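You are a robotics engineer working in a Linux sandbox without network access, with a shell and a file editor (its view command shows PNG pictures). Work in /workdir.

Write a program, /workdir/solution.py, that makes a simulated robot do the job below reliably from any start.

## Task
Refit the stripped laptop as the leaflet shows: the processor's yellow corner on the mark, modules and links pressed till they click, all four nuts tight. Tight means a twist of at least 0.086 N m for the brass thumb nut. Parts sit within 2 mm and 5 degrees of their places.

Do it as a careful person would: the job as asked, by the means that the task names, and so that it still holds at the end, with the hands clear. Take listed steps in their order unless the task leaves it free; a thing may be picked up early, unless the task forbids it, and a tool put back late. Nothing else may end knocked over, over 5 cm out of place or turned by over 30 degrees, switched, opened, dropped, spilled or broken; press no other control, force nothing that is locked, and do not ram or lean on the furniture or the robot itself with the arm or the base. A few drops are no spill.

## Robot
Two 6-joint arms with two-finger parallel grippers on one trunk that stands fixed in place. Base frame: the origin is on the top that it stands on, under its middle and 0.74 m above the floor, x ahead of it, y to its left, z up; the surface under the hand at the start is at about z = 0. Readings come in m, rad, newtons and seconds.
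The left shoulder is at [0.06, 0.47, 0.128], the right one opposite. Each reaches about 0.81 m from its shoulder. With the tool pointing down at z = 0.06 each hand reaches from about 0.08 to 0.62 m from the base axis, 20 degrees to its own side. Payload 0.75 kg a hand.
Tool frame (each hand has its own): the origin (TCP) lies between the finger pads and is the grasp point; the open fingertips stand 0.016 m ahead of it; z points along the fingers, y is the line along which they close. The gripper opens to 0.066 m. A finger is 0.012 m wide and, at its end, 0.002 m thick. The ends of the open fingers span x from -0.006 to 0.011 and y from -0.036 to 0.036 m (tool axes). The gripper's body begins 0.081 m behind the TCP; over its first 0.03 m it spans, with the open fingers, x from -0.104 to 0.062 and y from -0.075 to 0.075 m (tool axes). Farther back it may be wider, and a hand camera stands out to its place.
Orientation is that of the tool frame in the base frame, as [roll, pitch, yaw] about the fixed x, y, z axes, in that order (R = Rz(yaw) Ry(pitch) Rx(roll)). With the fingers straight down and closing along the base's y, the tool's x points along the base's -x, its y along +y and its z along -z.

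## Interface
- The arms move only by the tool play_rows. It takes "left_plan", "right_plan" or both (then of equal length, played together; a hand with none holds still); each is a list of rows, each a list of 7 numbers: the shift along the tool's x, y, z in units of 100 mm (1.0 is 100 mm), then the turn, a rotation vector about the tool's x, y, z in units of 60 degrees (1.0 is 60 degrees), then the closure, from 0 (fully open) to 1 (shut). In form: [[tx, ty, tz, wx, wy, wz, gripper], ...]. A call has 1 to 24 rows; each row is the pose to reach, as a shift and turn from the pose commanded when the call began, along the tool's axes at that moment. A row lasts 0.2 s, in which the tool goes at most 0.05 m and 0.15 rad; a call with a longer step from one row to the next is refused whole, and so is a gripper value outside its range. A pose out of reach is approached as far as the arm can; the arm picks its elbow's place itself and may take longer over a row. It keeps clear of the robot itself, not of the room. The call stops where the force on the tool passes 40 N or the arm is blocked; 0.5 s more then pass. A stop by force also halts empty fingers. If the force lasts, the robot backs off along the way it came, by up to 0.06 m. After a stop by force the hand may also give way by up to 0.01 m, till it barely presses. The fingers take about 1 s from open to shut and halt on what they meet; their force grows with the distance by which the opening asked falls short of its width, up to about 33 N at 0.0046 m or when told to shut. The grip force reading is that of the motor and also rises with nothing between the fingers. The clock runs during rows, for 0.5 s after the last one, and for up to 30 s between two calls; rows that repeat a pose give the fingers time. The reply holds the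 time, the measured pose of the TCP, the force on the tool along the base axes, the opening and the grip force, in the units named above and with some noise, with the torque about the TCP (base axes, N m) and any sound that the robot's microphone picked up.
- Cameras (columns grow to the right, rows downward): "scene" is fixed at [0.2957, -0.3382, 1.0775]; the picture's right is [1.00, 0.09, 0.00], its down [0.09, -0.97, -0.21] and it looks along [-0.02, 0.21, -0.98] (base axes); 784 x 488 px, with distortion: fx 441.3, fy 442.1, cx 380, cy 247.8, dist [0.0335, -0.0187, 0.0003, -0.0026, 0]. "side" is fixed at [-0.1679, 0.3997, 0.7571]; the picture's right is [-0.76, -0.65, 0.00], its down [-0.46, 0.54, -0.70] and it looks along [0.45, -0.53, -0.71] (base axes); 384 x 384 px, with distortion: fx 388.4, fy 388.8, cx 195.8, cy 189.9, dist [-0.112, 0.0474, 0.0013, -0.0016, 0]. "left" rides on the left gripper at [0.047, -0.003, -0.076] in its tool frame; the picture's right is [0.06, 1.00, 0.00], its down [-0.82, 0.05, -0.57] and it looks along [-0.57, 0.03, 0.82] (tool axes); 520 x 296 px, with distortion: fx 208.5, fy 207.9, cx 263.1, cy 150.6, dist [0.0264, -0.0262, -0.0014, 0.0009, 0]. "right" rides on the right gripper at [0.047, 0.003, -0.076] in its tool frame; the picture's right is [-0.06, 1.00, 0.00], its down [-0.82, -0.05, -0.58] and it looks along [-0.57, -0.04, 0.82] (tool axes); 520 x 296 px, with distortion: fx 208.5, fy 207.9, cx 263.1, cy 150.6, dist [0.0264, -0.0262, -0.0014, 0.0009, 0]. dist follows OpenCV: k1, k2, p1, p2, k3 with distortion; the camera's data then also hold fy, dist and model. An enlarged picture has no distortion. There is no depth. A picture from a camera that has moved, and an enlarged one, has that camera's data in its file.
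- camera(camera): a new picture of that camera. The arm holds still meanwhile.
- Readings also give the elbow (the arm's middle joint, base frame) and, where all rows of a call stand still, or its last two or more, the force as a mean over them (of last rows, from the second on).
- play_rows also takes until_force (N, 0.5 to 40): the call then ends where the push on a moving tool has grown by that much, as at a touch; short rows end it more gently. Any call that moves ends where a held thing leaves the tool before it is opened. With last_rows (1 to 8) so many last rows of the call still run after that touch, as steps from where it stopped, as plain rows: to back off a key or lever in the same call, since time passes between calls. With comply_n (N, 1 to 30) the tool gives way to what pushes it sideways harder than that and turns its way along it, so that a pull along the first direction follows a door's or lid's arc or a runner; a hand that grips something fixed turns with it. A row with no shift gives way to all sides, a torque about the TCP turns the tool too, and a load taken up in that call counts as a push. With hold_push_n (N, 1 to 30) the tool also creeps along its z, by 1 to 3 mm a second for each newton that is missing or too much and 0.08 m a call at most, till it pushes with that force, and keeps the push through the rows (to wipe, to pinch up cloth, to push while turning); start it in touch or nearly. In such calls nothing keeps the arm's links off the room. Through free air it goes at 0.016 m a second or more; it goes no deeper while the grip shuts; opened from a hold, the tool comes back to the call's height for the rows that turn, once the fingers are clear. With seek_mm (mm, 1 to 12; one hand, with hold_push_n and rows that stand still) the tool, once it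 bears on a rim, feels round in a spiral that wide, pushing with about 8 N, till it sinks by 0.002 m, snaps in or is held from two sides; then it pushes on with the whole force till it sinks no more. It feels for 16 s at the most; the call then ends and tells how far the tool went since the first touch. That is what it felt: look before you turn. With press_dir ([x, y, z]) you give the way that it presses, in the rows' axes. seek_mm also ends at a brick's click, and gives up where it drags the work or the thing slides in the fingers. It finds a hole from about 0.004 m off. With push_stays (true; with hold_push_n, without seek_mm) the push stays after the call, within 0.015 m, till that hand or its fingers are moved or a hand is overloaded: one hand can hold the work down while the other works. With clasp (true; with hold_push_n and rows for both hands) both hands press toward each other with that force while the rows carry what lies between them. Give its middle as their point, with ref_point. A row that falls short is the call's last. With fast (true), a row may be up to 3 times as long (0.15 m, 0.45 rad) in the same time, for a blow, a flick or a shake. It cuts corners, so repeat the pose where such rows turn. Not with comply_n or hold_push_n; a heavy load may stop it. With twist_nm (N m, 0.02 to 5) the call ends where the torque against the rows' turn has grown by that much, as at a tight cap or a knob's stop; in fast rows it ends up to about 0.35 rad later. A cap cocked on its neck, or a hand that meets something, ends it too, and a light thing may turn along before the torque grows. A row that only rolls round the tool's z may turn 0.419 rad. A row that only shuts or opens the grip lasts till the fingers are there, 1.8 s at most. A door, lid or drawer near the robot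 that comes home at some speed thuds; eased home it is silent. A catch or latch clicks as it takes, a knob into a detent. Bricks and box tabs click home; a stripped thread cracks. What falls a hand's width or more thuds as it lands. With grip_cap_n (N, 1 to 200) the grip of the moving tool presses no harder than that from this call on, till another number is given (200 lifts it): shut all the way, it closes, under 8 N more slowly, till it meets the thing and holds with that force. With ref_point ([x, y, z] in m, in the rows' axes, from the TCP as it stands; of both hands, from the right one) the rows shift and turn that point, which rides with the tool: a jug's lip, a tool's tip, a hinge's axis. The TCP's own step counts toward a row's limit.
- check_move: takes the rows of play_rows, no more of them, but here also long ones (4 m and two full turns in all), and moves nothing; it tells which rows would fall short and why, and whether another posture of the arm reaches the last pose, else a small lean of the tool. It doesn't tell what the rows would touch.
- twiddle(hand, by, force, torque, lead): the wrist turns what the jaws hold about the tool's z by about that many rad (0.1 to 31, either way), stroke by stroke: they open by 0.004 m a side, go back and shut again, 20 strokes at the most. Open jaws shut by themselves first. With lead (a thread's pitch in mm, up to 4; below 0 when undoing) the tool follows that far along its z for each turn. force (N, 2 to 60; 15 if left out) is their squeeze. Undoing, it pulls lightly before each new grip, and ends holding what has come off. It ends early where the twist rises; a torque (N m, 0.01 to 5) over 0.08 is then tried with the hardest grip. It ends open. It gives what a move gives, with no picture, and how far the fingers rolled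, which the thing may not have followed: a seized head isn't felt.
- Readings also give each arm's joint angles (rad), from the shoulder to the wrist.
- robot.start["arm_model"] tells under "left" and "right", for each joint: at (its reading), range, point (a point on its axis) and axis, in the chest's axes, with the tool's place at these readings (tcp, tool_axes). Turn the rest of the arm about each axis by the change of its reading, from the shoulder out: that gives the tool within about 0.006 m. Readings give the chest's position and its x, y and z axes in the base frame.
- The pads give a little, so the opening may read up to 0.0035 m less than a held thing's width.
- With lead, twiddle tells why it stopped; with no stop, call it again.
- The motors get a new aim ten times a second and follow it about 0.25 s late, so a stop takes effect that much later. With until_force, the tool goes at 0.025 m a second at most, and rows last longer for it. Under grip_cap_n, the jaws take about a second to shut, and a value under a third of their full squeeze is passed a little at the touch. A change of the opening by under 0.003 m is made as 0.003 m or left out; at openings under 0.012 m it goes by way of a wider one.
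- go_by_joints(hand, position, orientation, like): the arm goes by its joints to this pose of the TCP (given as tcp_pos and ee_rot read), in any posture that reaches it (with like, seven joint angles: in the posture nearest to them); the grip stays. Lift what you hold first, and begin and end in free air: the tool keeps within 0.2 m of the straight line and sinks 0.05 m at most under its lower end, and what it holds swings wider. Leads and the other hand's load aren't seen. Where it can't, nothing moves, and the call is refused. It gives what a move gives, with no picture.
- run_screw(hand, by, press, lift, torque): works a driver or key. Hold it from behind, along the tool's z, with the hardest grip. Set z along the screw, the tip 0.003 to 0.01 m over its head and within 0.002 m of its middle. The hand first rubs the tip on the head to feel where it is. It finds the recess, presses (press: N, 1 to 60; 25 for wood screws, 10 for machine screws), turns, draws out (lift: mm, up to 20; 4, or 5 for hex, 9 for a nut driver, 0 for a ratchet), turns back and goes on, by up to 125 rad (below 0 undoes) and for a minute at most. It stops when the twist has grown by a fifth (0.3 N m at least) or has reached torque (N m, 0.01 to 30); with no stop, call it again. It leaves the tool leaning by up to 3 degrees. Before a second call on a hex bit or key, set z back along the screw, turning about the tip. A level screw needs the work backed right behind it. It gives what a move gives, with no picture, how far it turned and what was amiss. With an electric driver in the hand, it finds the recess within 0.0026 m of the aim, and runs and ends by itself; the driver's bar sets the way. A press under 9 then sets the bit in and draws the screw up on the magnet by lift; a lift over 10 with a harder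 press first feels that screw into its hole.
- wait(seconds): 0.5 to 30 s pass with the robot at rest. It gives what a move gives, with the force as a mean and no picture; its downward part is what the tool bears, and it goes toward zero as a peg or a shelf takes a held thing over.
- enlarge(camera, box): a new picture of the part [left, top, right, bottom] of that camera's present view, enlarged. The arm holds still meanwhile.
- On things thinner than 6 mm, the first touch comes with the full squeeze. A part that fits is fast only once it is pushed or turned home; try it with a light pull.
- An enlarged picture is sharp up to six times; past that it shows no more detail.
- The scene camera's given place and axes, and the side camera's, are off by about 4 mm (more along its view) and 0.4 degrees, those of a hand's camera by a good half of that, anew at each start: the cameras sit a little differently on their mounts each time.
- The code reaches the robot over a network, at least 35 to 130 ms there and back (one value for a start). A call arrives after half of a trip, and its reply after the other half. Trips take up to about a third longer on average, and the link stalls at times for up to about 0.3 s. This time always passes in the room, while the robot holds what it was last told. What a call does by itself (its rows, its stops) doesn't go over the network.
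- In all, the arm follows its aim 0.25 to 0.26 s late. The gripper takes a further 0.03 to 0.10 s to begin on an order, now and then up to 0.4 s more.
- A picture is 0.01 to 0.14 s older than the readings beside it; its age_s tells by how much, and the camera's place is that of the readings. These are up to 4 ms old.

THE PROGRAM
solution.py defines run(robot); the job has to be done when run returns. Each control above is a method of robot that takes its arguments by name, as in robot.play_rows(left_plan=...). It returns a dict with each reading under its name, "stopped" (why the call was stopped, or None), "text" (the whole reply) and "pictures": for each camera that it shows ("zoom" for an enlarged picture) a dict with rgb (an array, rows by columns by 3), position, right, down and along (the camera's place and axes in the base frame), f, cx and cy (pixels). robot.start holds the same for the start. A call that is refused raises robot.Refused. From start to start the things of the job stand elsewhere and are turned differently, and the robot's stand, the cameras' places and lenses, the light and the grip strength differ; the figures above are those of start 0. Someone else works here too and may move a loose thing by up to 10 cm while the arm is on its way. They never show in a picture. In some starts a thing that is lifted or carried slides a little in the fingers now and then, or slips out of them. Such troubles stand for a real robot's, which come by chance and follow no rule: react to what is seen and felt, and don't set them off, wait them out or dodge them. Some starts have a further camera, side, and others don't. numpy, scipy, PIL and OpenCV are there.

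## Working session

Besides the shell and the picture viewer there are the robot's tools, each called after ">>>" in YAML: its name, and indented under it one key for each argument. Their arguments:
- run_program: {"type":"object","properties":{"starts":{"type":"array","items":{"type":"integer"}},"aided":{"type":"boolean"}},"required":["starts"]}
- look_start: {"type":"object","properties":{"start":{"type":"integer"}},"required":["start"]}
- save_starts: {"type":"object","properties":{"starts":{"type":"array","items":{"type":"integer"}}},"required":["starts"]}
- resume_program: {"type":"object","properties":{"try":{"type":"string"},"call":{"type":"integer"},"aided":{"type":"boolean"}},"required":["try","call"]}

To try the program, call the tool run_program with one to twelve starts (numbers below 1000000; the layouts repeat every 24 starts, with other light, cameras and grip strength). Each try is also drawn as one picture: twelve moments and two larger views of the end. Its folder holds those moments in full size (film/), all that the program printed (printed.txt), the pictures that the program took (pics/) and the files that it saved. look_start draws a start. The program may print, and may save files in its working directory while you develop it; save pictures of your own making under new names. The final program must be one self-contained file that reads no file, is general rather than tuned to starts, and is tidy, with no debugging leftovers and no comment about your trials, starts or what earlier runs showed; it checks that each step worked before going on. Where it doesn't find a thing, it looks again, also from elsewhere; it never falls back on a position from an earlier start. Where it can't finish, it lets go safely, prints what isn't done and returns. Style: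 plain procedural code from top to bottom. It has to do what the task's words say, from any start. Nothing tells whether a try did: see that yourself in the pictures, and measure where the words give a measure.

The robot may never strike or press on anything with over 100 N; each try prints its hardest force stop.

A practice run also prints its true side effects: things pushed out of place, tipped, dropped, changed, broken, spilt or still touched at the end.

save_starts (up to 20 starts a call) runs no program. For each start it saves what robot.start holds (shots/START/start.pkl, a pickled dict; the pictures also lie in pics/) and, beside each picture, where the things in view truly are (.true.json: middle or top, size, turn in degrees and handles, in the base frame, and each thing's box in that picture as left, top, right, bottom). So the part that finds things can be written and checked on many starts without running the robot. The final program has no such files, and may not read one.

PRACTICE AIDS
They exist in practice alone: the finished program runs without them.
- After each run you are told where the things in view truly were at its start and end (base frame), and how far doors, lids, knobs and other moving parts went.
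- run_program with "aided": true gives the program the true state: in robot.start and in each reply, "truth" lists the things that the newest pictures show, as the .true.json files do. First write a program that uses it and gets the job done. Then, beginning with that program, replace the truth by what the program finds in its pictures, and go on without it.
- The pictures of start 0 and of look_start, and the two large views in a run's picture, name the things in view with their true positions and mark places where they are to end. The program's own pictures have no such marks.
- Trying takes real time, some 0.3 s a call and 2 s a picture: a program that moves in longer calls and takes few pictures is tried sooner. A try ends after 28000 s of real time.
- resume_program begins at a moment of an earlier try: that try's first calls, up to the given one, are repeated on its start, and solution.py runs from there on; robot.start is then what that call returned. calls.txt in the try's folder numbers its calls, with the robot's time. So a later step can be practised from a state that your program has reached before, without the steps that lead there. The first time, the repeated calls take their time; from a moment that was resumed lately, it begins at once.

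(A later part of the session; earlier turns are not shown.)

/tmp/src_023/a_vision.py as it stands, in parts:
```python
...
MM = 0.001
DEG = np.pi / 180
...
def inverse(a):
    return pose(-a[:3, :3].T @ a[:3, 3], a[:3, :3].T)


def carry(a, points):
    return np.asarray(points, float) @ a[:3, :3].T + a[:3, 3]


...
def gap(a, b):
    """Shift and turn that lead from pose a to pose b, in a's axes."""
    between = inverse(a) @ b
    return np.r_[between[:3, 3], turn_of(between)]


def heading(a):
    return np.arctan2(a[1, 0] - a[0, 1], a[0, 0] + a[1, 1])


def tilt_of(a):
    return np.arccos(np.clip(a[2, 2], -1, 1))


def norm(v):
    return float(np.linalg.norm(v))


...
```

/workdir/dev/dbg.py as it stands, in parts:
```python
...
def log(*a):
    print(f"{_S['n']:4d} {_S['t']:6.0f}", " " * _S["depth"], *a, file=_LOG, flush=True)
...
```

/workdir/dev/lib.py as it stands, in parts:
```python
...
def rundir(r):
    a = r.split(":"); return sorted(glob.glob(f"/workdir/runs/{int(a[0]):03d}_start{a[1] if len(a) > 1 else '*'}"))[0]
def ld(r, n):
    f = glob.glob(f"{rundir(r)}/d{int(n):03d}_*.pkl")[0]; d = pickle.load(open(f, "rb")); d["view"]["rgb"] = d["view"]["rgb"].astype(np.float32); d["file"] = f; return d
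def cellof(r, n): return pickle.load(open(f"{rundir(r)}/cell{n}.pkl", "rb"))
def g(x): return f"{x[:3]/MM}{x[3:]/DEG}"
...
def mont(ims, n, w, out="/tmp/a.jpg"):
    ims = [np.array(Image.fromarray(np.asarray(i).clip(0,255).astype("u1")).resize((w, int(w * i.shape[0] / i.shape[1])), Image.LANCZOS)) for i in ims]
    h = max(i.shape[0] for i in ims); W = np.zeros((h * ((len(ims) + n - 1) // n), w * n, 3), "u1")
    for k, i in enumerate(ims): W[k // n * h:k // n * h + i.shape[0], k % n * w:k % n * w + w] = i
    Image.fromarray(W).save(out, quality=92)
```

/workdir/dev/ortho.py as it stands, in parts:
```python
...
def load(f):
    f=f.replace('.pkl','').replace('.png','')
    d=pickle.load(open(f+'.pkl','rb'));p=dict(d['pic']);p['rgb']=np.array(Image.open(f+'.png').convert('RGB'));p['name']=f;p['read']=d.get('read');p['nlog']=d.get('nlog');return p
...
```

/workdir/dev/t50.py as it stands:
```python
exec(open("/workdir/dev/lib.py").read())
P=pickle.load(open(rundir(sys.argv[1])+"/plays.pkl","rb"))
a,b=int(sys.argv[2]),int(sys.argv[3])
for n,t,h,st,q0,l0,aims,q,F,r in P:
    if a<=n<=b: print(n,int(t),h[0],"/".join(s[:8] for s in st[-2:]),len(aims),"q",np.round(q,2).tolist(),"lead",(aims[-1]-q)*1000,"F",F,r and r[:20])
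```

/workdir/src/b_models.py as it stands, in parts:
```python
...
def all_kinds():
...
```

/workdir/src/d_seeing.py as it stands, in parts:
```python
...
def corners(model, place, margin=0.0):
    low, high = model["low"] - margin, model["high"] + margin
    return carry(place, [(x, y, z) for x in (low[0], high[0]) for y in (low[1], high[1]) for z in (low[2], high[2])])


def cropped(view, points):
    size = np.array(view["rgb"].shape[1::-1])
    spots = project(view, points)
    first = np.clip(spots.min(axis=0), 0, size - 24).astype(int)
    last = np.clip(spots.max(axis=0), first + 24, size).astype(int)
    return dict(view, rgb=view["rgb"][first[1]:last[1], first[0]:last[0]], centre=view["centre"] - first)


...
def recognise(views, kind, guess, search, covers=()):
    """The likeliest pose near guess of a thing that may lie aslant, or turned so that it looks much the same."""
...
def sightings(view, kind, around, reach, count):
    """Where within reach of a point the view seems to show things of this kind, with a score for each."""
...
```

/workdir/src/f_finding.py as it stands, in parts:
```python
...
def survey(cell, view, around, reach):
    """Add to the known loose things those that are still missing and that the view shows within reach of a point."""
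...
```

View /tmp/b.jpg

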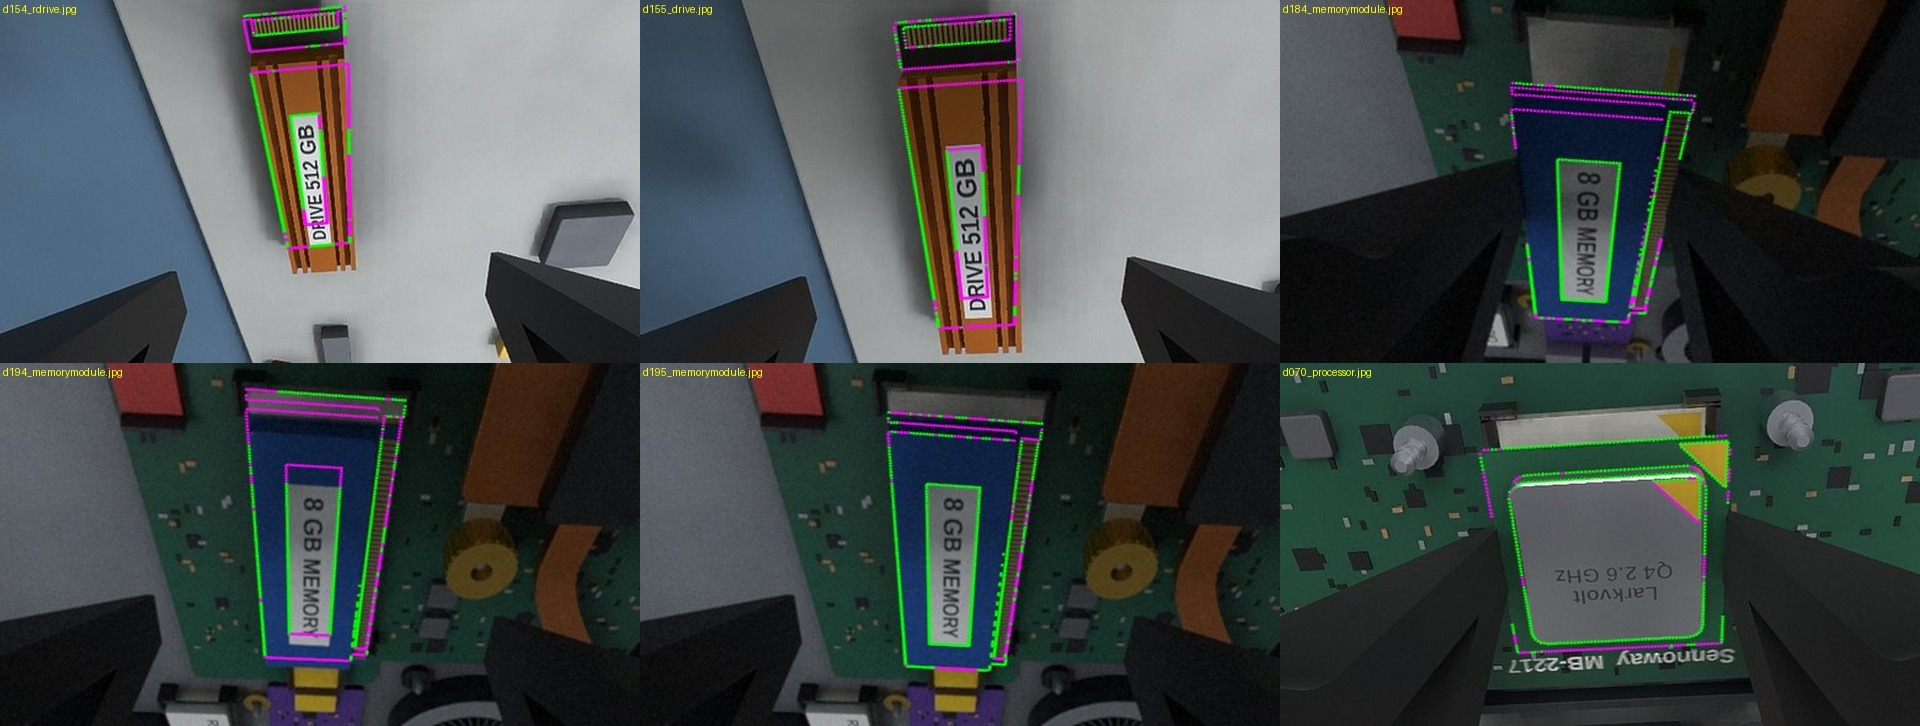

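View /tmp/a.jpg

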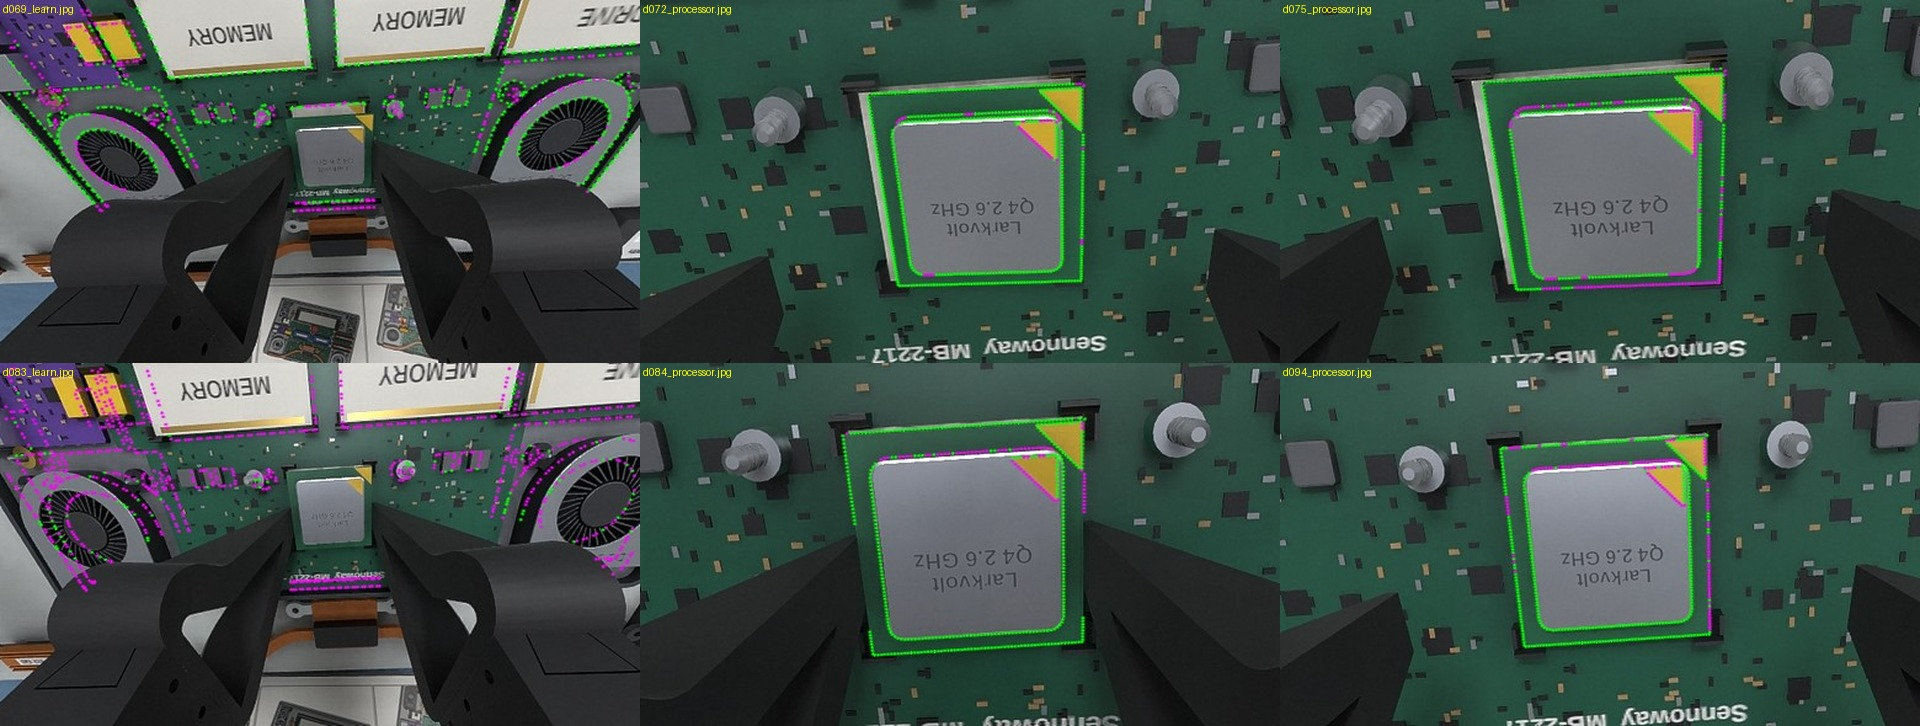

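```bash
cd /workdir && for r in 024_start14 024_start3 022_start14 022_start3 022_start2 022_start5; do [ -d runs/$r ] && echo "## $r" && grep -v -E "opening|travel|learn|REPLY|steer|push|recog|spot|park" runs/$r/log.txt | awk '/===== (processor|memory)/,/RESULT/' | grep -E "=====|plan|lower|match|put" | awk '/plan/{p=$0;next} /lower/{if(p)print p; p=""; print; next} /put/{print} /=====/{print}' | cut -c1-150; done; ls runs
```

```text
## 024_start14
 357    400  ===== processor 0
 364    408   plan processor [315.0 75.8 14.0 h0.1 t0.1] right lean 0 cost 0.0 final True open 54 hold [ 0.   2.4 15. ] goal [0.0 62.0 22.6 h0.0 t0.0]
 375    418    lower 1 off [-0.5  0.4 -0.4] rot [ 0.1 -0.2 -0.3] F [1.3 0.4 2.1]
 389    433    lower 3 off [ 0.2 -0.2  2.2] rot [ 0.  -0.1 -0. ] F [ 0.1 -0.7  7.7]
 389    433   put -> True
1087   1414  ===== memory module 0
1098   1428   plan memory module [-330.0 24.7 14.4 h0.4 t0.1] left lean -10 cost 0.1 final True open 46 hold [ 1.6  0.  16.1] goal [-40.0 11.0 22.6 h0
1109   1439    lower 1 off [0.9 0.5 0.4] rot [ 0.  -0.1 -0.1] F [ 0.4 -0.4  1.9]
1127   1457    lower 1 off [-0.9 -0.2  3.2] rot [-0.3 -0.2 -0.2] F [ 0.5 -2.7  6.7]
1143   1470    lower 3 off [-0.7 -0.5  3. ] rot [0.1 0.1 0.1] F [-1.1  3.4  9.3]
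1143   1470   put -> True
1160   1487   lower 3 off [ 0.6 -0.6  0.2] rot [-0.3 -0.3  0.2] F [-0.3 -0.8  7.5]
1167   1494  ===== memory module 1
1179   1501   plan memory module [-330.4 86.2 14.6 h0.5 t0.1] left lean -20 cost 0.7 final True open 46 hold [-13.4   0.   16.6] goal [40.0 11.0 22.6 
1196   1516    lower 1 off [ 0.  -0.5 -0. ] rot [ 0.3 -0.1  0.2] F [ 2.1 -0.4  1.1]
1214   1534    lower 2 off [-0.1 -0.7  3.4] rot [-0.1 -0.2 -0.2] F [ 0.5 -1.8  9.7]
1224   1542    lower 3 off [ 0.1 -1.5  3.7] rot [-0.3 -0.4 -0. ] F [0.1 0.9 6.5]
1243   1558    lower 1 off [-0.2 -0.5  3.3] rot [-0.4 -0.  -0. ] F [ 1.2 -0.5  5.2]
1260   1572    lower 4 off [ 1.6 -3.4  3.8] rot [-0.2 -0.7  0.2] F [0.5 0.2 5.5]
1276   1585    lower 3 off [-0.1 -2.1  3.8] rot [-0.1 -0.4 -0.1] F [ 1.3 -1.5  9.5]
1276   1585   put -> False
1291   1601   lower 1 off [-0.  -0.3  0.5] rot [-0.3 -0.3 -0.2] F [ 1.  -1.7  8.1]
## 024_start3
 281    345  ===== processor 0
 288    352   plan processor [314.9 76.2 14.9 h0.1 t0.2] right lean 0 cost 0.0 final True open 54 hold [ 0.   2.4 15. ] goal [0.0 62.0 22.6 h0.0 t0.0]
 299    363    lower 1 off [-0.8 -1.  -0.2] rot [0.3 0.3 0.2] F [ 0.1 -0.6  1. ]
 323    387    lower 3 off [-0.1  0.3  1.7] rot [-0.1 -0.2  0.2] F [1.8 1.6 7.6]
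 323    387   put -> True
 334    396   plan processor [-1.8 62.8 23.6 h-0.6 t0.5] right lean 0 cost 0.0 final True open 54 hold [ 0.   2.4 15. ] goal [0.0 62.0 22.6 h0.0 t0.0]
 347    409    lower 1 off [-0.1 -0.6 -0.3] rot [0.3 0.3 0. ] F [-1.7 -2.1  0.5]
 364    425    lower 2 off [0.5 0.9 1.9] rot [-0.1 -0.1 -0.2] F [0.3 1.5 6. ]
 364    425   put -> True
 375    435   plan processor [-2.3 62.8 23.2 h-1.6 t0.3] right lean 10 cost 0.4 final True open 54 hold [ 0.   3.1 15.7] goal [0.0 62.0 22.6 h0.0 t0.0
 390    449    lower 5 off [ 1.1  0.8 -0.4] rot [-0.5 -0.3 -0.1] F [1.2 1.6 4.3]
 403    464    lower 2 off [0.4 0.5 2.8] rot [-0.1 -0.2  0.3] F [ 2.8  3.3 11.4]
 419    476    lower 8 off [1.9 2.1 3.3] rot [-1.3 -1.   0.1] F [1.  1.  5.4]
 429    484    lower 3 off [0.9 0.1 2.8] rot [-0.2 -0.2  0.1] F [ 2.4  1.2 10.2]
 440    494    lower 3 off [0.8 1.4 3. ] rot [-0.2 -0.2  0. ] F [ 1.5 -0.2  9.6]
 451    503    lower 2 off [ 0.1 -0.   2.9] rot [ 0.  -0.1 -0.2] F [2.  2.1 9.2]
 451    503   put -> False
1188   1584  ===== memory module 0
1198   1598   plan memory module [-333.4 23.2 14.9 h1.0 t0.2] left lean -10 cost 0.1 final True open 46 hold [ 1.6  0.  16.1] goal [-40.0 11.0 22.6 h0
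1209   1609    lower 1 off [ 0.4 -0.6  0.7] rot [-0.1  0.1 -0.2] F [ 0.2 -0.5  2.6]
1229   1628    lower 3 off [ 1.7 -0.1  1.7] rot [-0.1 -0.3 -0.1] F [-0.5  0.2  7. ]
1229   1628   put -> True
1246   1646   lower 3 off [ 0.7  0.2 -0.6] rot [-0.  -0.2 -0. ] F [-0.5  0.1  8.5]
1254   1654  ===== memory module 1
1266   1661   plan memory module [-334.0 84.7 14.7 h1.1 t0.2] left lean -20 cost 0.7 final True open 46 hold [-13.4   0.   16.6] goal [40.0 11.0 22.6 
1277   1673    lower 1 off [-0.7  0.2 -1. ] rot [ 0.4  0.1 -0.2] F [-0.8 -0.4  0.9]
1291   1688    lower 3 off [ 0.4 -1.3  3.9] rot [-0.1 -0.3 -0.3] F [-1.4  2.   5.6]
1302   1697    lower 3 off [-0.2 -0.5  3.8] rot [-0.1 -0.3  0.2] F [-1.1  2.3  7.1]
1314   1706    lower 3 off [ 0.8 -1.5  3.8] rot [-0.4 -0.3 -0. ] F [ 0.8 -0.3  5.3]
1325   1715    lower 3 off [ 0.9 -3.   3.9] rot [-0.2 -0.7  0.1] F [-0.6 -1.5  9.7]
1342   1729    lower 4 off [ 1.  -3.8  3.9] rot [-0.  -0.9  0.3] F [-1.3  0.9  6.9]
1342   1729   put -> False
1356   1749   plan memory module [44.3 10.6 23.6 h-0.8 t2.2] right lean -10 cost 0.2 final True open 41 hold [-1.6  0.  16.6] goal [40.0 11.0 22.6 h0.
1373   1765    lower 1 off [-0.2  0.1 -0.4] rot [ 0.2 -0.1  0.1] F [0.8 0.2 2. ]
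1385   1776    lower 2 off [ 1.8 -0.4  2.2] rot [ 0.2 -0.   0.2] F [-0.2 -1.6  6.8]
1385   1776   put -> True
1401   1793   lower 2 off [-1.2  0.6 -0. ] rot [-0.1 -0.1  0.1] F [-0.2 -0.3  7.6]
## 022_start14
## 022_start3
1652   1456  ===== processor 0
1659   1463   plan processor [316.3 80.0 14.8 h0.2 t0.2] right lean 0 cost 0.0 final True open 54 hold [ 0.   2.4 15. ] goal [0.0 62.0 22.6 h0.0 t0.0]
1685   1488    lower 5 off [3.7 3.8 3.1] rot [-0.7 -0.7  0.1] F [ 0.1 -0.2  8.4]
1700   1500    lower 3 off [0.2 2.  2.7] rot [-0.3  0.1 -0.3] F [-0.7 -1.3  5.2]
1716   1512    lower 4 off [1.1 1.1 1.9] rot [-0.  -0.2  0.3] F [ 0.8  1.  11.6]
1716   1512   put -> True
## 022_start2
## 022_start5
 763    689  ===== processor 0
 769    697   plan processor [315.2 75.6 14.5 h0.2 t0.1] right lean 0 cost 0.0 final True open 54 hold [ 0.   2.4 15. ] goal [-0.0 62.0 22.6 h0.0 t0.0
 790    718    lower 3 off [0.5 0.4 1.6] rot [-0.2 -0.2 -0.1] F [0.3 1.6 9.1]
 790    718   put -> True
003_start14
004_start14
005_start14
006_start14
007_start14
008_start0
008_start2
008_start8
009_start14
010_start14
011_start14
012_start14
013_start14
014_start14
015_start1
015_start14
016_start1
016_start14
017_start14
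018_start1
018_start14
019_start14
020_start14
020_start3
021_start14
021_start3
021_start5
022_start14
022_start2
022_start3
022_start5
023_start12
023_start14
023_start22
023_start3
023_start5
023_start7
024_start0
024_start14
024_start2
024_start3
```

```bash
cd /workdir && for s in 14 3 2 0; do ls -la --time-style=full-iso runs/024_start$s/{cell5*.pkl,log.txt,film.png,calls.txt} | awk '{print $7,$9}' | cut -c1-8,19-; done; head -5 runs/024_start14/calls.txt; sed -n 620,626p runs/024_start14/calls.txt; ls runs/024_start14/pics | wc -l; du -sh runs/024_start14; python - <<'EOF'
import re,collections
for s in (14,):
    c=collections.Counter(l.split()[1] if len(l.split())>1 else '' for l in open(f'/workdir/runs/024_start{s}/calls.txt'))
    print(c.most_common(8))
EOF
```

```text
00:00:00 runs/024_start14/calls.txt
00:06:48 runs/024_start14/cell56.pkl
00:00:00 runs/024_start14/film.png
00:46:33 runs/024_start14/log.txt
00:00:00 runs/024_start3/calls.txt
00:13:37 runs/024_start3/cell512.pkl
00:06:53 runs/024_start3/cell57.pkl
00:00:00 runs/024_start3/film.png
00:52:45 runs/024_start3/log.txt
00:00:00 runs/024_start2/calls.txt
00:06:53 runs/024_start2/cell57.pkl
00:00:00 runs/024_start2/film.png
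00:19:57 runs/024_start2/log.txt
00:00:00 runs/024_start0/calls.txt
00:06:50 runs/024_start0/cell53.pkl
00:00:00 runs/024_start0/film.png
00:20:16 runs/024_start0/log.txt
1 2.2 s play_rows
2 3.0 s go_by_joints
3 4.7 s play_rows
4 5.6 s go_by_joints
5 5.7 s enlarge
620 790.2 s play_rows
621 791.0 s play_rows
622 792.5 s play_rows
623 798.0 s play_rows
624 803.5 s play_rows
625 804.5 s play_rows
626 805.8 s play_rows
408
396M	runs/024_start14
[('1921.8', 2), ('2.2', 1), ('3.0', 1), ('4.7', 1), ('5.6', 1), ('5.7', 1), ('6.5', 1), ('6.8', 1)]
```

```bash
cd /workdir && python dev/t50.py 24:3 374 420 | cut -c1-200; awk '$1>=378 && $1<=420' runs/024_start3/fine.txt | cut -c1-220; grep -E "^ (37[5-9]|39[2-4]|40[45]) .*travel" runs/024_start3/log.txt
```

```text
376 437 r travel/play 3 q [0.91, 0.78, 0.92, 0.11, 1.53, 0.94] lead [-0.4 -8.6  4.4 -1.9  0.2 -0.7] F [-1.4 -1.6  1.4] None
378 438 r set_open/play 3 q [0.91, 0.79, 0.92, 0.11, 1.54, 0.94] lead [ -1.1 -16.2   7.2   2.2  -7.5  -3.8] F [-3.4 -4.7 -0.2] None
379 439 r steer/play 1 q [0.9, 0.76, 0.98, 0.14, 1.47, 0.91] lead [ -6.4 -42.5  11.8   4.1  -8.   -3.3] F [ 5.4  8.1 -0.2] None
380 440 r steer/play 1 q [0.9, 0.75, 1.0, 0.14, 1.46, 0.91] lead [ -7.1 -40.4  11.6   5.4  -6.2  -4.3] F [5.8 7.6 1. ] None
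381 441 r steer/play 1 q [0.9, 0.75, 1.0, 0.14, 1.45, 0.91] lead [ -8.  -37.5  12.2   5.8  -5.2  -5. ] F [ 5.7  6.5 -0.1] None
382 442 r steer/play 1 q [0.89, 0.75, 1.01, 0.14, 1.44, 0.9] lead [ -7.  -33.    8.4   4.9  -4.1  -3.5] F [ 0.9  1.9 -1.2] None
383 443 r steer/play 1 q [0.89, 0.75, 1.01, 0.14, 1.44, 0.9] lead [ -6.3 -27.5  10.3   4.9  -5.6  -1.4] F [3.5 4.4 0.9] None
384 443 r steer/play 1 q [0.89, 0.75, 1.03, 0.14, 1.42, 0.9] lead [ -5.3 -19.6   0.7   4.9   3.1  -0.8] F [3.1 4.5 1. ] None
385 444 r steer/play 1 q [0.89, 0.75, 1.03, 0.14, 1.42, 0.9] lead [ -4.7 -11.3   0.9   5.1   0.2  -1.1] F [-0.8 -1.5  0.5] None
386 445 r lower/play 1 q [0.89, 0.76, 1.03, 0.14, 1.42, 0.9] lead [-4.4 -9.1 -0.5  5.  -1.6 -0.6] F [-3.4 -4.8  0.3] None
387 446 r lower/play 1 q [0.89, 0.76, 1.03, 0.14, 1.42, 0.9] lead [-4.5 -9.3  4.3  4.5 -5.3 -1.4] F [-0.6 -1.7  1.3] None
388 447 r lower/play 1 q [0.89, 0.76, 1.03, 0.14, 1.41, 0.9] lead [-3.8 -9.4  6.2  3.7 -2.8 -1. ] F [0.6 0.2 1.3] None
389 448 r lower/play 1 q [0.89, 0.77, 1.03, 0.14, 1.41, 0.9] lead [ -4.9 -11.2  11.2   5.3  -4.5  -2.8] F [-0.2  0.6  1.4] None
390 448 r lower/play 1 q [0.89, 0.77, 1.04, 0.14, 1.4, 0.89] lead [-4.3 -8.5  4.6  3.9 -2.3  0.3] F [1.2 1.6 4.3] None
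391 450 r set_open/play 3 q [0.89, 0.76, 1.04, 0.14, 1.4, 0.88] lead [ 2.2 -7.9  1.9  5.5 -3.1 16.6] F [-1.7 -3.5  3.4] None
392 452 r take/play 5 q [0.89, 0.77, 0.99, 0.13, 1.47, 0.88] lead [ -0.  -66.5 -18.5   6.8  10.9  10.6] F [  2.5   4.1 -13.8] None
393 453 r travel/play 2 q [0.9, 0.8, 0.94, 0.11, 1.52, 0.9] lead [  1.2 -22.3 -15.2   1.6   5.9  -4.4] F [ -5.1  -6.5 -10.4] None
396 457 r steer/play 2 q [0.88, 0.8, 0.92, 0.15, 1.53, 0.87] lead [ -2.2 -43.9  -2.3   6.2  -5.8  -2.2] F [ 2.7  2.4 -1.8] None
397 458 r steer/play 1 q [0.88, 0.79, 0.93, 0.16, 1.52, 0.86] lead [-2.2 -8.3  1.7  4.2 -1.3 -0.3] F [ 1.   0.7 -0.1] None
398 459 r steer/play 1 q [0.88, 0.8, 0.94, 0.16, 1.51, 0.86] lead [-1.6 -7.9  4.7  3.  -2.7  1.6] F [0.6 1.1 1.9] None
399 460 r steer/play 1 q [0.88, 0.8, 0.95, 0.16, 1.5, 0.86] lead [-1.4 -6.   1.4  2.9  2.3  2. ] F [0.7 0.6 1.4] None
400 461 r steer/play 1 q [0.88, 0.81, 0.95, 0.16, 1.51, 0.86] lead [ -1.9 -13.2   4.2   3.5  -7.7   0.5] F [-4.6 -4.9 -0.5] None
401 462 r steer/play 1 q [0.88, 0.81, 0.95, 0.16, 1.5, 0.86] lead [ -2.1 -15.   11.2   4.4  -8.   -1. ] F [0.8 1.5 1.4] None
402 462 r lower/play 1 q [0.88, 0.81, 0.96, 0.16, 1.49, 0.86] lead [ -2.1 -12.8   8.7   4.8  -5.2  -3.6] F [1.1 1.6 1.7] None
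403 463 r lower/play 1 q [0.88, 0.81, 0.96, 0.15, 1.48, 0.87] lead [ -2.4 -10.4  10.5   5.3  -8.1  -7.6] F [ 2.8  3.3 11.4] None
404 464 r travel/play 2 q [0.88, 0.8, 0.92, 0.16, 1.53, 0.86] lead [ -1.5 -47.3  -0.4   3.4  -1.5  -2.8] F [ 0.3  0.6 -3. ] None
407 466 r steer/play 1 q [0.88, 0.79, 0.92, 0.16, 1.53, 0.87] lead [ -4.4 -48.8  17.6   9.8  -9.8  -4.9] F [ 6.5  8.3 -0.2] None
408 467 r steer/play 1 q [0.88, 0.79, 0.94, 0.16, 1.51, 0.86] lead [ -6.6 -45.8  13.9   9.9  -5.8  -2.7] F [ 6.7  7.7 -1.3] None
409 468 r steer/play 1 q [0.88, 0.79, 0.97, 0.17, 1.49, 0.86] lead [ -6.5 -37.7  -1.9   5.    5.5  -1.9] F [ 4.5  5.9 -0.4] None
410 469 r steer/play 1 q [0.88, 0.79, 0.96, 0.17, 1.49, 0.86] lead [ -6.  -31.   -3.2   3.9   2.9   0.5] F [ 3.1  3.8 -0.9] None
411 469 r steer/play 1 q [0.88, 0.79, 0.96, 0.17, 1.49, 0.86] lead [ -5.7 -23.8  -1.2   2.4   0.3  -2.9] F [-2.  -3.  -1.2] None
412 470 r lower/play 1 q [0.88, 0.78, 0.96, 0.17, 1.49, 0.86] lead [ -5.6 -16.9  -2.7   2.   -1.5  -6.6] F [-1.9 -1.4  0.3] None
413 471 r lower/play 1 q [0.88, 0.78, 0.96, 0.17, 1.48, 0.86] lead [ -6.1 -14.5   0.2   2.8   3.2  -8. ] F [1.5 3.2 1.3] None
414 472 r lower/play 1 q [0.88, 0.79, 0.96, 0.17, 1.48, 0.86] lead [ -5.6 -13.2   4.2   2.6   1.6  -8.4] F [0.9 2.3 1.2] None
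415 473 r lower/play 1 q [0.87, 0.79, 0.97, 0.17, 1.47, 0.86] lead [ -5.1 -10.5   3.2   2.1   1.9  -8.3] F [0.8 1.7 1.8] None
416 474 r lower/play 1 q [0.88, 0.79, 0.97, 0.17, 1.47, 0.86] lead [-5.2 -9.4  2.5  2.2  1.4 -7.6] F [1.6 1.8 1.2] None
417 474 r lower/play 1 q [0.88, 0.78, 0.98, 0.17, 1.46, 0.86] lead [-5.3 -5.4 -3.2  2.2  3.1 -7.6] F [1.4 1.2 2.2] None
418 475 r lower/play 1 q [0.88, 0.79, 0.99, 0.17, 1.45, 0.86] lead [-5.1 -3.5 -4.9  2.3  5.9 -8.6] F [0.5 1.4 2.4] None
419 476 r lower/play 1 q [0.87, 0.79, 0.99, 0.17, 1.45, 0.86] lead [-4.8 -2.6 -2.9  2.5  2.9 -7.9] F [1.  1.  5.4] None
420 477 r travel/play 2 q [0.87, 0.8, 0.94, 0.16, 1.52, 0.86] lead [ -4.1  -9.5 -16.    1.   10.6   5.6] F [-4.6 -5.1  0. ] None
379 play r 1 off [-0.3  2.6 17.9] rot [-0.1 -0.2 -0.3] F [ 5.4  8.1 -0.2] dcmd [-14.1 -59.7  68.4  27.2 -68.5 -30.4] dq [ -8.7 -33.4  63.8  25.4 -68.  -30.9] lead [ -6.4 -42.5  11.8   4.1  -8.   -3.3]
380 play r 1 off [ 0.2  1.3 14.8] rot [-0.1 -0.2 -0.1] F [5.8 7.6 1. ] dcmd [ -2.5   0.1  13.8   0.8 -10.9  -1.4] dq [ -1.8  -1.9  13.9  -0.5 -12.7  -0.4] lead [ -7.1 -40.4  11.6   5.4  -6.2  -4.3]
381 play r 1 off [ 0.2  1.4 13.1] rot [-0.3 -0.3 -0.1] F [ 5.7  6.5 -0.1] dcmd [-0.9  2.7  6.7  0.9 -7.  -1.6] dq [-0.  -0.2  6.1  0.5 -8.  -0.9] lead [ -8.  -37.5  12.2   5.8  -5.2  -5. ]
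382 play r 1 off [ 0.2  0.3 10.6] rot [-0.3 -0.2 -0.1] F [ 0.9  1.9 -1.2] dcmd [-0.9  3.9  5.9  0.7 -6.5 -1.7] dq [-1.8 -0.6  9.7  1.6 -7.6 -3.2] lead [ -7.  -33.    8.4   4.9  -4.1  -3.5]
383 play r 1 off [ 0.8  0.6 10.2] rot [-0.4 -0.3 -0.2] F [3.5 4.4 0.9] dcmd [-0.   5.3  3.5  0.1 -6.1 -0.8] dq [-0.7 -0.3  1.7  0.1 -4.7 -2.9] lead [ -6.3 -27.5  10.3   4.9  -5.6  -1.4]
384 play r 1 off [ 1.  -0.   6.7] rot [-0.5 -0.4 -0.1] F [3.1 4.5 1. ] dcmd [ 0.3  6.5  4.7  0.1 -7.   0. ] dq [ -0.7  -1.3  14.2   0.  -15.7  -0.6] lead [ -5.3 -19.6   0.7   4.9   3.1  -0.8]
385 play r 1 off [ 1.  -0.   6.7] rot [-0.5 -0.4 -0.1] F [-0.8 -1.5  0.5] dcmd [ 0.6  8.3  0.1  0.2 -2.9 -0.2] dq [0. 0. 0. 0. 0. 0.] lead [ -4.7 -11.3   0.9   5.1   0.2  -1.1]
386 play r 1 off [ 0.3 -0.5  7.5] rot [-0.3 -0.2 -0.1] F [-3.4 -4.8  0.3] dcmd [ 0.6  6.4 -3.   0.   2.1  0.6] dq [ 0.3  4.2 -1.7  0.1  3.9  0.1] lead [-4.4 -9.1 -0.5  5.  -1.6 -0.6]
387 play r 1 off [0.5 0.  6.3] rot [-0.3 -0.2 -0.1] F [-0.6 -1.7  1.3] dcmd [ 0.   2.5  4.   0.2 -6.3 -1.1] dq [ 0.1  2.7 -0.8  0.7 -2.6 -0.3] lead [-4.5 -9.3  4.3  4.5 -5.3 -1.4]
388 play r 1 off [1.3 0.8 4.3] rot [-0.6 -0.3 -0.1] F [0.6 0.2 1.3] dcmd [ 0.   2.5  3.9  0.2 -6.3 -1.1] dq [-0.6  2.6  1.9  1.  -8.7 -1.5] lead [-3.8 -9.4  6.2  3.7 -2.8 -1. ]
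389 play r 1 off [1.7 1.6 2.2] rot [-0.5 -0.4 -0.1] F [-0.2  0.6  1.4] dcmd [ 0.   2.6  3.8  0.2 -6.3 -1.1] dq [ 1.1  4.4 -1.3 -1.4 -4.5  0.8] lead [ -4.9 -11.2  11.2   5.3  -4.5  -2.8]
390 play r 1 off [ 1.1  0.8 -0.4] rot [-0.5 -0.3 -0.1] F [1.2 1.6 4.3] dcmd [ 0.   2.3  3.2  0.2 -5.5 -0.9] dq [-0.6 -0.4  9.8  1.6 -7.7 -4.1] lead [-4.3 -8.5  4.6  3.9 -2.3  0.3]
396 play r 2 off [ 0.9 -0.2 12.6] rot [ 0.2 -0.  -0.1] F [ 2.7  2.4 -1.8] dcmd [-24.4 -22.5  -3.   52.    2.  -32.6] dq [-21.   -0.8 -15.9  47.3  13.7 -34.7] lead [ -2.2 -43.9  -2.3   6.2  -5.8  -2.2]
397 play r 1 off [ 0.3  0.9 10.8] rot [-0.2 -0.  -0.2] F [ 1.   0.7 -0.1] dcmd [  0.4  32.7  15.5   3.2 -10.   -0.5] dq [  0.3  -2.9  11.5   5.2 -14.5  -2.4] lead [-2.2 -8.3  1.7  4.2 -1.3 -0.3]
398 play r 1 off [0.5 0.7 8.9] rot [-0.2 -0.  -0.2] F [0.6 1.1 1.9] dcmd [ 0.   1.7  6.9 -1.2 -6.5  0.6] dq [-0.5  1.3  3.9 -0.  -5.1 -1.3] lead [-1.6 -7.9  4.7  3.  -2.7  1.6]
399 play r 1 off [0.6 0.6 5.8] rot [-0.3 -0.2 -0.1] F [0.7 0.6 1.4] dcmd [ 0.3  2.2  6.5 -0.8 -7.2  0. ] dq [  0.    0.3   9.8  -0.6 -12.1  -0.4] lead [-1.4 -6.   1.4  2.9  2.3  2. ]
400 play r 1 off [-1.2 -1.2  0.1] rot [0.5 0.4 0.1] F [-4.6 -4.9 -0.5] dcmd [ 0.3  3.1  4.  -0.4 -4.6 -0.3] dq [ 0.8 10.3  1.2 -1.1  5.3  1.2] lead [ -1.9 -13.2   4.2   3.5  -7.7   0.5]
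401 play r 1 off [ 0.5  0.5 -0.4] rot [0.1 0.  0. ] F [0.8 1.5 1.4] dcmd [-0.1 -0.5  5.4  0.1 -9.9 -1.4] dq [ 0.1  1.3 -1.6 -0.8 -9.6  0.1] lead [ -2.1 -15.   11.2   4.4  -8.   -1. ]
402 play r 1 off [0.4 0.4 3.5] rot [-0.  -0.1  0.2] F [1.1 1.6 1.7] dcmd [-0.1  0.1  8.3  0.5 -8.9 -2.1] dq [ -0.1  -2.1  10.9   0.1 -11.8   0.5] lead [ -2.1 -12.8   8.7   4.8  -5.2  -3.6]
403 play r 1 off [0.4 0.5 2.8] rot [-0.1 -0.2  0.3] F [ 2.8  3.3 11.4] dcmd [ 0.   2.3  4.1  0.1 -6.4 -1.2] dq [ 0.3 -0.   2.3 -0.4 -3.4  2.9] lead [ -2.4 -10.4  10.5   5.3  -8.1  -7.6]
407 play r 1 off [ 1.7  2.3 14.9] rot [-0.1 -0.6 -0.3] F [ 6.5  8.3 -0.2] dcmd [ -2.2  -8.5  24.6   5.3 -16.    0.4] dq [ 0.6 -7.   6.6 -1.1 -7.7  2.5] lead [ -4.4 -48.8  17.6   9.8  -9.8  -4.9]
408 play r 1 off [-0.2  1.6  9.9] rot [-0.1 -0.3 -0.3] F [ 6.7  7.7 -1.3] dcmd [ -1.9   1.1  17.8   4.6 -12.5  -2.6] dq [  0.3  -1.9  21.4   4.4 -16.5  -4.8] lead [ -6.6 -45.8  13.9   9.9  -5.8  -2.7]
409 play r 1 off [-1.4  0.7  6.2] rot [-0.4 -0.1 -0.1] F [ 4.5  5.9 -0.4] dcmd [-1.4  3.3  6.1  1.2 -6.4 -0.7] dq [ -1.5  -4.7  21.9   6.  -17.6  -1.5] lead [ -6.5 -37.7  -1.9   5.    5.5  -1.9]
410 play r 1 off [-0.9  0.2  6.4] rot [-0.4 -0.1 -0.2] F [ 3.1  3.8 -0.9] dcmd [-0.7  6.5 -1.7 -1.5 -1.5 -0.6] dq [-1.2 -0.2 -0.4 -0.3  1.1 -3. ] lead [ -6.  -31.   -3.2   3.9   2.9   0.5]
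411 play r 1 off [-0.2  0.8  6.5] rot [-0.6 -0.2 -0. ] F [-2.  -3.  -1.2] dcmd [-0.2  7.7  0.5 -1.3 -5.   0.2] dq [-0.5  0.5 -1.5  0.1 -2.4  3.6] lead [ -5.7 -23.8  -1.2   2.4   0.3  -2.9]
412 play r 1 off [-0.2  0.4 13.3] rot [-0.5 -0.2  0.2] F [-1.9 -1.4  0.3] dcmd [ 0.   5.8 -2.1 -1.4  0.9 -0.5] dq [-0.1 -1.1 -0.7 -1.   2.8  3.2] lead [ -5.6 -16.9  -2.7   2.   -1.5  -6.6]
413 play r 1 off [ 1.   2.  12.8] rot [-0.9 -0.7  0.1] F [1.5 3.2 1.3] dcmd [ 0.   2.3  4.3  0.1 -6.4 -1.2] dq [  0.5  -0.2   1.4  -0.7 -11.1   0.2] lead [ -6.1 -14.5   0.2   2.8   3.2  -8. ]
414 play r 1 off [ 1.7  2.5 12.1] rot [-1.  -0.8  0.1] F [0.9 2.3 1.2] dcmd [ 0.   2.3  4.1  0.1 -6.3 -1.2] dq [-0.5  1.1  0.2  0.4 -4.7 -0.8] lead [ -5.6 -13.2   4.2   2.6   1.6  -8.4]
415 play r 1 off [ 2.   2.6 10.8] rot [-1.2 -0.8  0.1] F [0.8 1.7 1.8] dcmd [ 0.   2.4  4.   0.1 -6.3 -1.2] dq [-0.5 -0.3  5.   0.6 -6.7 -1.3] lead [ -5.1 -10.5   3.2   2.1   1.9  -8.3]
416 play r 1 off [1.9 2.4 8.7] rot [-1.1 -0.8  0.1] F [1.6 1.8 1.2] dcmd [ 0.   2.5  3.9  0.1 -6.2 -1.2] dq [ 0.1  1.3  4.7  0.  -5.7 -1.9] lead [-5.2 -9.4  2.5  2.2  1.4 -7.6]
417 play r 1 off [1.4 1.9 6.7] rot [-1.1 -0.8  0.1] F [1.4 1.2 2.2] dcmd [ 0.   2.5  3.8  0.1 -6.2 -1.2] dq [ 0.1 -1.4  9.4  0.2 -7.9 -1.2] lead [-5.3 -5.4 -3.2  2.2  3.1 -7.6]
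418 play r 1 off [1.7 2.2 4.7] rot [-1.3 -1.   0.2] F [0.5 1.4 2.4] dcmd [ 0.   2.6  3.7  0.1 -6.2 -1.2] dq [-0.1  0.7  5.4 -0.  -8.9 -0.2] lead [-5.1 -3.5 -4.9  2.3  5.9 -8.6]
419 play r 1 off [1.9 2.1 3.3] rot [-1.3 -1.   0.1] F [1.  1.  5.4] dcmd [ 0.   2.6  3.6  0.1 -6.1 -1.2] dq [-0.4  1.7  1.6 -0.  -3.  -1.9] lead [-4.8 -2.6 -2.9  2.5  2.9 -7.9]
 376    437    travel None off [0.  2.2 1.2] rot [-0.3 -0.3 -0. ] F [-1.4 -1.6  1.4]
 393    453    travel None off [-0.7 -1.2 -7.6] rot [0.8 0.3 0.9] F [ -5.1  -6.5 -10.4]
 404    465    travel None off [1.  1.2 0.5] rot [-0.1  0.1 -0.3] F [ 0.3  0.6 -3. ]
```

```bash
cd /workdir && head -24 runs/024_start2/log.txt | cut -c1-150; cat > dev/t51.py <<'EOF'
exec(open("/workdir/dev/lib.py").read())
r=sys.argv[1]
cell=cellof(r,sorted(int(f.split("cell")[1][:-4]) for f in glob.glob(rundir(r)+"/cell*.pkl"))[0])
n=int(sorted(glob.glob(rundir(r)+"/d*survey.pkl"))[0].split("/d")[-1][:3]); v=ld(r,n)["view"]
K=all_kinds(); ims=[]
for name in ("nut","toppled nut"):
    for place,score in sightings(v,K[name],carry(cell["laptop"], [0, 0.015, 0.009]), (0.32, 0.53),7):
        L=inverse(cell["laptop"])@place
        print(name,L[:3,3]/MM,round(heading(L)/DEG),round(tilt_of(L)/DEG),round(score,2))
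        c=cropped(v,corners(K[name]["model"],place,0.012)); ims.append(c["rgb"])
mont(ims,7,200)
EOF
python dev/t51.py 24:2
```

```text
   2      3  park left
   4      8  park right
  14      8  laptop [305.4 -41.8   0. ] -89.63806072643447 2s
  14      8  match other [-0.0 0.0 3.2 h0.0 t0.1] s0.85 d [-0.   0.   3.2][0.1 0.  0. ] d001_other
  14      8  match other [-0.0 0.0 3.2 h0.0 t0.1] s0.85 d [-0.   0.   3.2][0.1 0.  0. ] d002_other
  14      8  survey 27s d003_survey
  14      8      battery [-300.3 164.5 7.2 h-0.0 t0.2]
  14      8      redspeaker [208.1 -110.8 7.1 h177.7 t0.1]
  14      8      redlink [406.6 -80.8 2.5 h-118.9 t0.0]
  14      8      fan [-232.1 88.2 7.6 h0.0 t0.1]
  14      8      radiocard [-330.9 -35.2 12.2 h0.1 t0.0]
  14      8      memorymodule [-330.1 88.4 15.0 h-0.0 t0.4]
  14      8      bluespeaker [-298.8 -136.2 8.4 h178.8 t9.1]
  14      8      memorymodule [-330.1 26.3 14.6 h-0.0 t0.3]
  14      8      drive [240.4 169.3 12.8 h-0.1 t0.2]
  14      8      heatsink [-0.0 146.7 8.9 h-0.0 t0.1]
  14      8      portboard [314.5 1.7 12.9 h-0.0 t0.1]
  14      8      processor [315.8 77.3 11.7 h-0.0 t0.1]
  14      8      fan [232.3 88.9 5.8 h-0.0 t0.0]
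  14      8      drive [355.9 169.0 12.3 h-1.4 t0.1]
  14      8      yellowlink [379.9 196.1 -0.5 h-23.1 t0.2]
  14      8      nut [-129.8 -234.9 9.6 h91.2 t0.0]
  14      8      nut [46.3 -177.6 10.1 h91.2 t0.0]
  14      8      nut [275.0 -102.8 11.6 h94.6 t0.0]
nut [  46.3 -177.6   10.2] 91 0 0.75
nut [-129.8 -234.9    9.6] 91 0 0.77
nut [ 275.  -102.8   11.6] 95 0 0.74
nut [-132.5  299.3    8.2] 90 12 0.49
nut [89.1 11.9  7.7] 88 0 0.04
nut [369.2 193.3   8.7] 91 6 0.21
nut [379.8 190.1   8.2] 84 0 0.21
toppled nut [291.1   0.6  10.8] 178 11 0.74
toppled nut [-25.2 293.5  14.1] -101 8 0.68
toppled nut [86.  10.9 14.2] -178 15 0.49
toppled nut [-249.7 -128.8    9.4] 85 0 0.64
toppled nut [207.4 171.9   8.6] 95 15 0.66
toppled nut [380.  170.1  10.1] 96 18 0.64
toppled nut [324.5 172.5   7.1] 91 5 0.65
```

View /tmp/a.jpg

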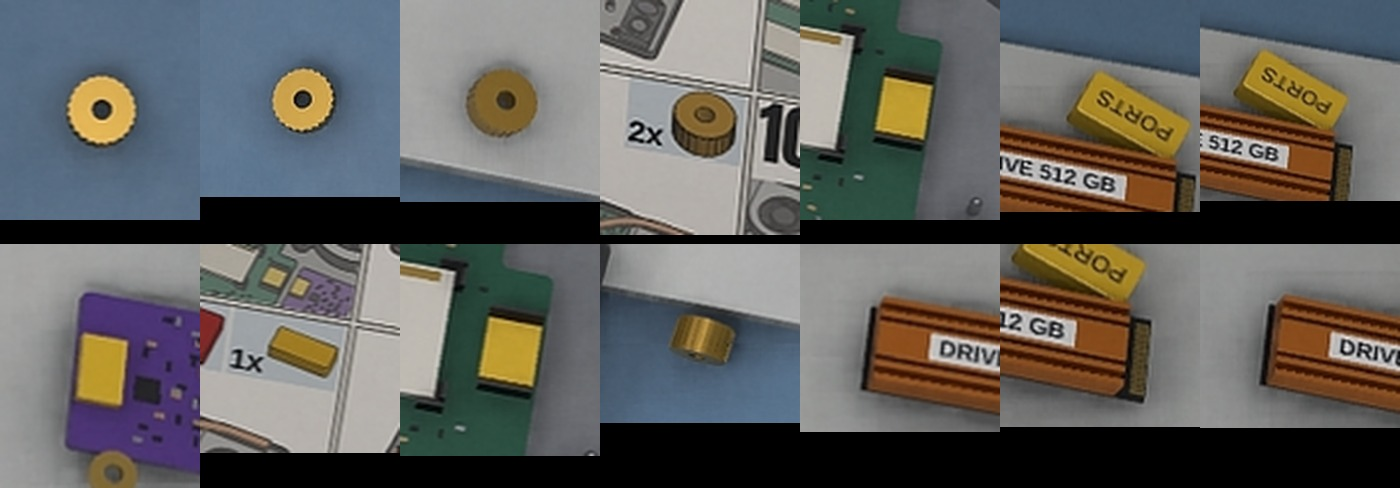

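```bash
cd /workdir && cat > dev/t52.py <<'EOF'
exec(open("/workdir/dev/lib.py").read())
import re
for r in ("24:14","24:3"):
    P=pickle.load(open(rundir(r)+"/plays.pkl","rb"))
    marks=[(int(l.split()[0]),l.split("=====")[1].strip()) for l in open(rundir(r)+"/log.txt") if "=====" in l]
    print([( [m for k,m in marks if k<n][-1][:6], F[2]) for n,t,h,st,q0,l0,aims,q,F,res in P if st[-2:]==["take","play"]])
K=all_kinds(); names={k.replace(" ",""):k for k in K}
for r in ("24:3","24:14","24:2"):
  for f in sorted(glob.glob(rundir(r)+"/d*_r*.pkl")):
    tag=f.split("_")[-1][1:-4]
    if tag not in names or tag=="topplednut": continue
    d=ld(r,f.split("/d")[-1][:3]); k=K[names[tag]]
    t=time.time(); a=recognise([d["view"]],k,d["guess"],0.012); t1=time.time()
    b=sightings(d["view"],k,d["guess"][:3,3],0.02,1); t2=time.time()
    if not b or abs(a[1]-b[0][1])>0.04 or norm(gap(a[0],b[0][0])[:3])>0.001: print(r,f.split("/")[-1],f"{a[1]:.2f} {t1-t:.1f}s", b and f"{b[0][1]:.2f} {t2-t1:.1f}s {g(gap(a[0],b[0][0]))}")
EOF
python dev/t52.py 2>&1 | sed 's/np.float64//g'
```

```text
[('blue s', (-3.6)), ('red sp', (-4.2)), ('fan 0', (-3.8)), ('fan 1', (-4.0)), ('port b', (-2.7)), ('port b', (-3.0)), ('proces', (-4.4)), ('heat s', (-3.5)), ('nut 0', (-3.2)), ('nut 0', (-3.8)), ('nut 1', (-2.9)), ('nut 1', (-3.0)), ('radio ', (-3.4)), ('drive ', (-3.7)), ('drive ', (-3.4)), ('memory', (-3.0)), ('memory', (-2.8)), ('batter', (-5.6)), ('nut 2', (-4.1)), ('nut 3', (-3.4)), ('red li', (-3.4)), ('yellow', (-3.0))]
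[('blue s', (-3.3)), ('red sp', (-2.9)), ('fan 0', (-3.7)), ('fan 1', (-3.5)), ('port b', (-2.8)), ('proces', (-2.4)), ('proces', (-13.5)), ('proces', (-13.8)), ('heat s', (-3.3)), ('nut 0', (-2.9)), ('nut 0', (-2.3)), ('nut 1', (-3.0)), ('nut 1', (-2.7)), ('radio ', (-3.7)), ('drive ', (-2.9)), ('drive ', (-3.5)), ('drive ', (-3.5)), ('memory', (-2.6)), ('memory', (-3.2)), ('memory', (-3.2)), ('batter', (-5.5)), ('nut 2', (-4.5)), ('nut 2', (-3.5)), ('nut 3', (-4.0)), ('nut 3', (-2.7)), ('red li', (-2.4)), ('red li', (-3.2)), ('yellow', (-3.5))]
24:3 d154_rdrive.pkl 0.47 0.5s 0.83 0.4s [-8.8 -0.8  4.1][ -19.9   -5.5 -177.1]
24:3 d159_rdrive.pkl 0.88 0.3s 0.81 0.5s [-6.  -0.   0.1][  -0.1   -0.  -180. ]
24:3 d216_rnut.pkl 0.63 0.1s 0.68 0.1s [ 0.9 -0.   1.2][ 0.2 -5.5 -1.9]
24:14 d155_rdrive.pkl 0.83 0.2s 0.79 0.3s [-6.  0.  0.][  -0.1    0.  -180. ]
24:14 d166_rmemorymodule.pkl 0.83 0.2s 0.58 0.6s [-0.3 -3.9  0.6][  0.1  -0.3 180. ]
24:14 d179_rmemorymodule.pkl 0.82 0.2s 0.77 0.7s [ 0.1  0.  -0.1][ 0.4 -0.1  0. ]
```

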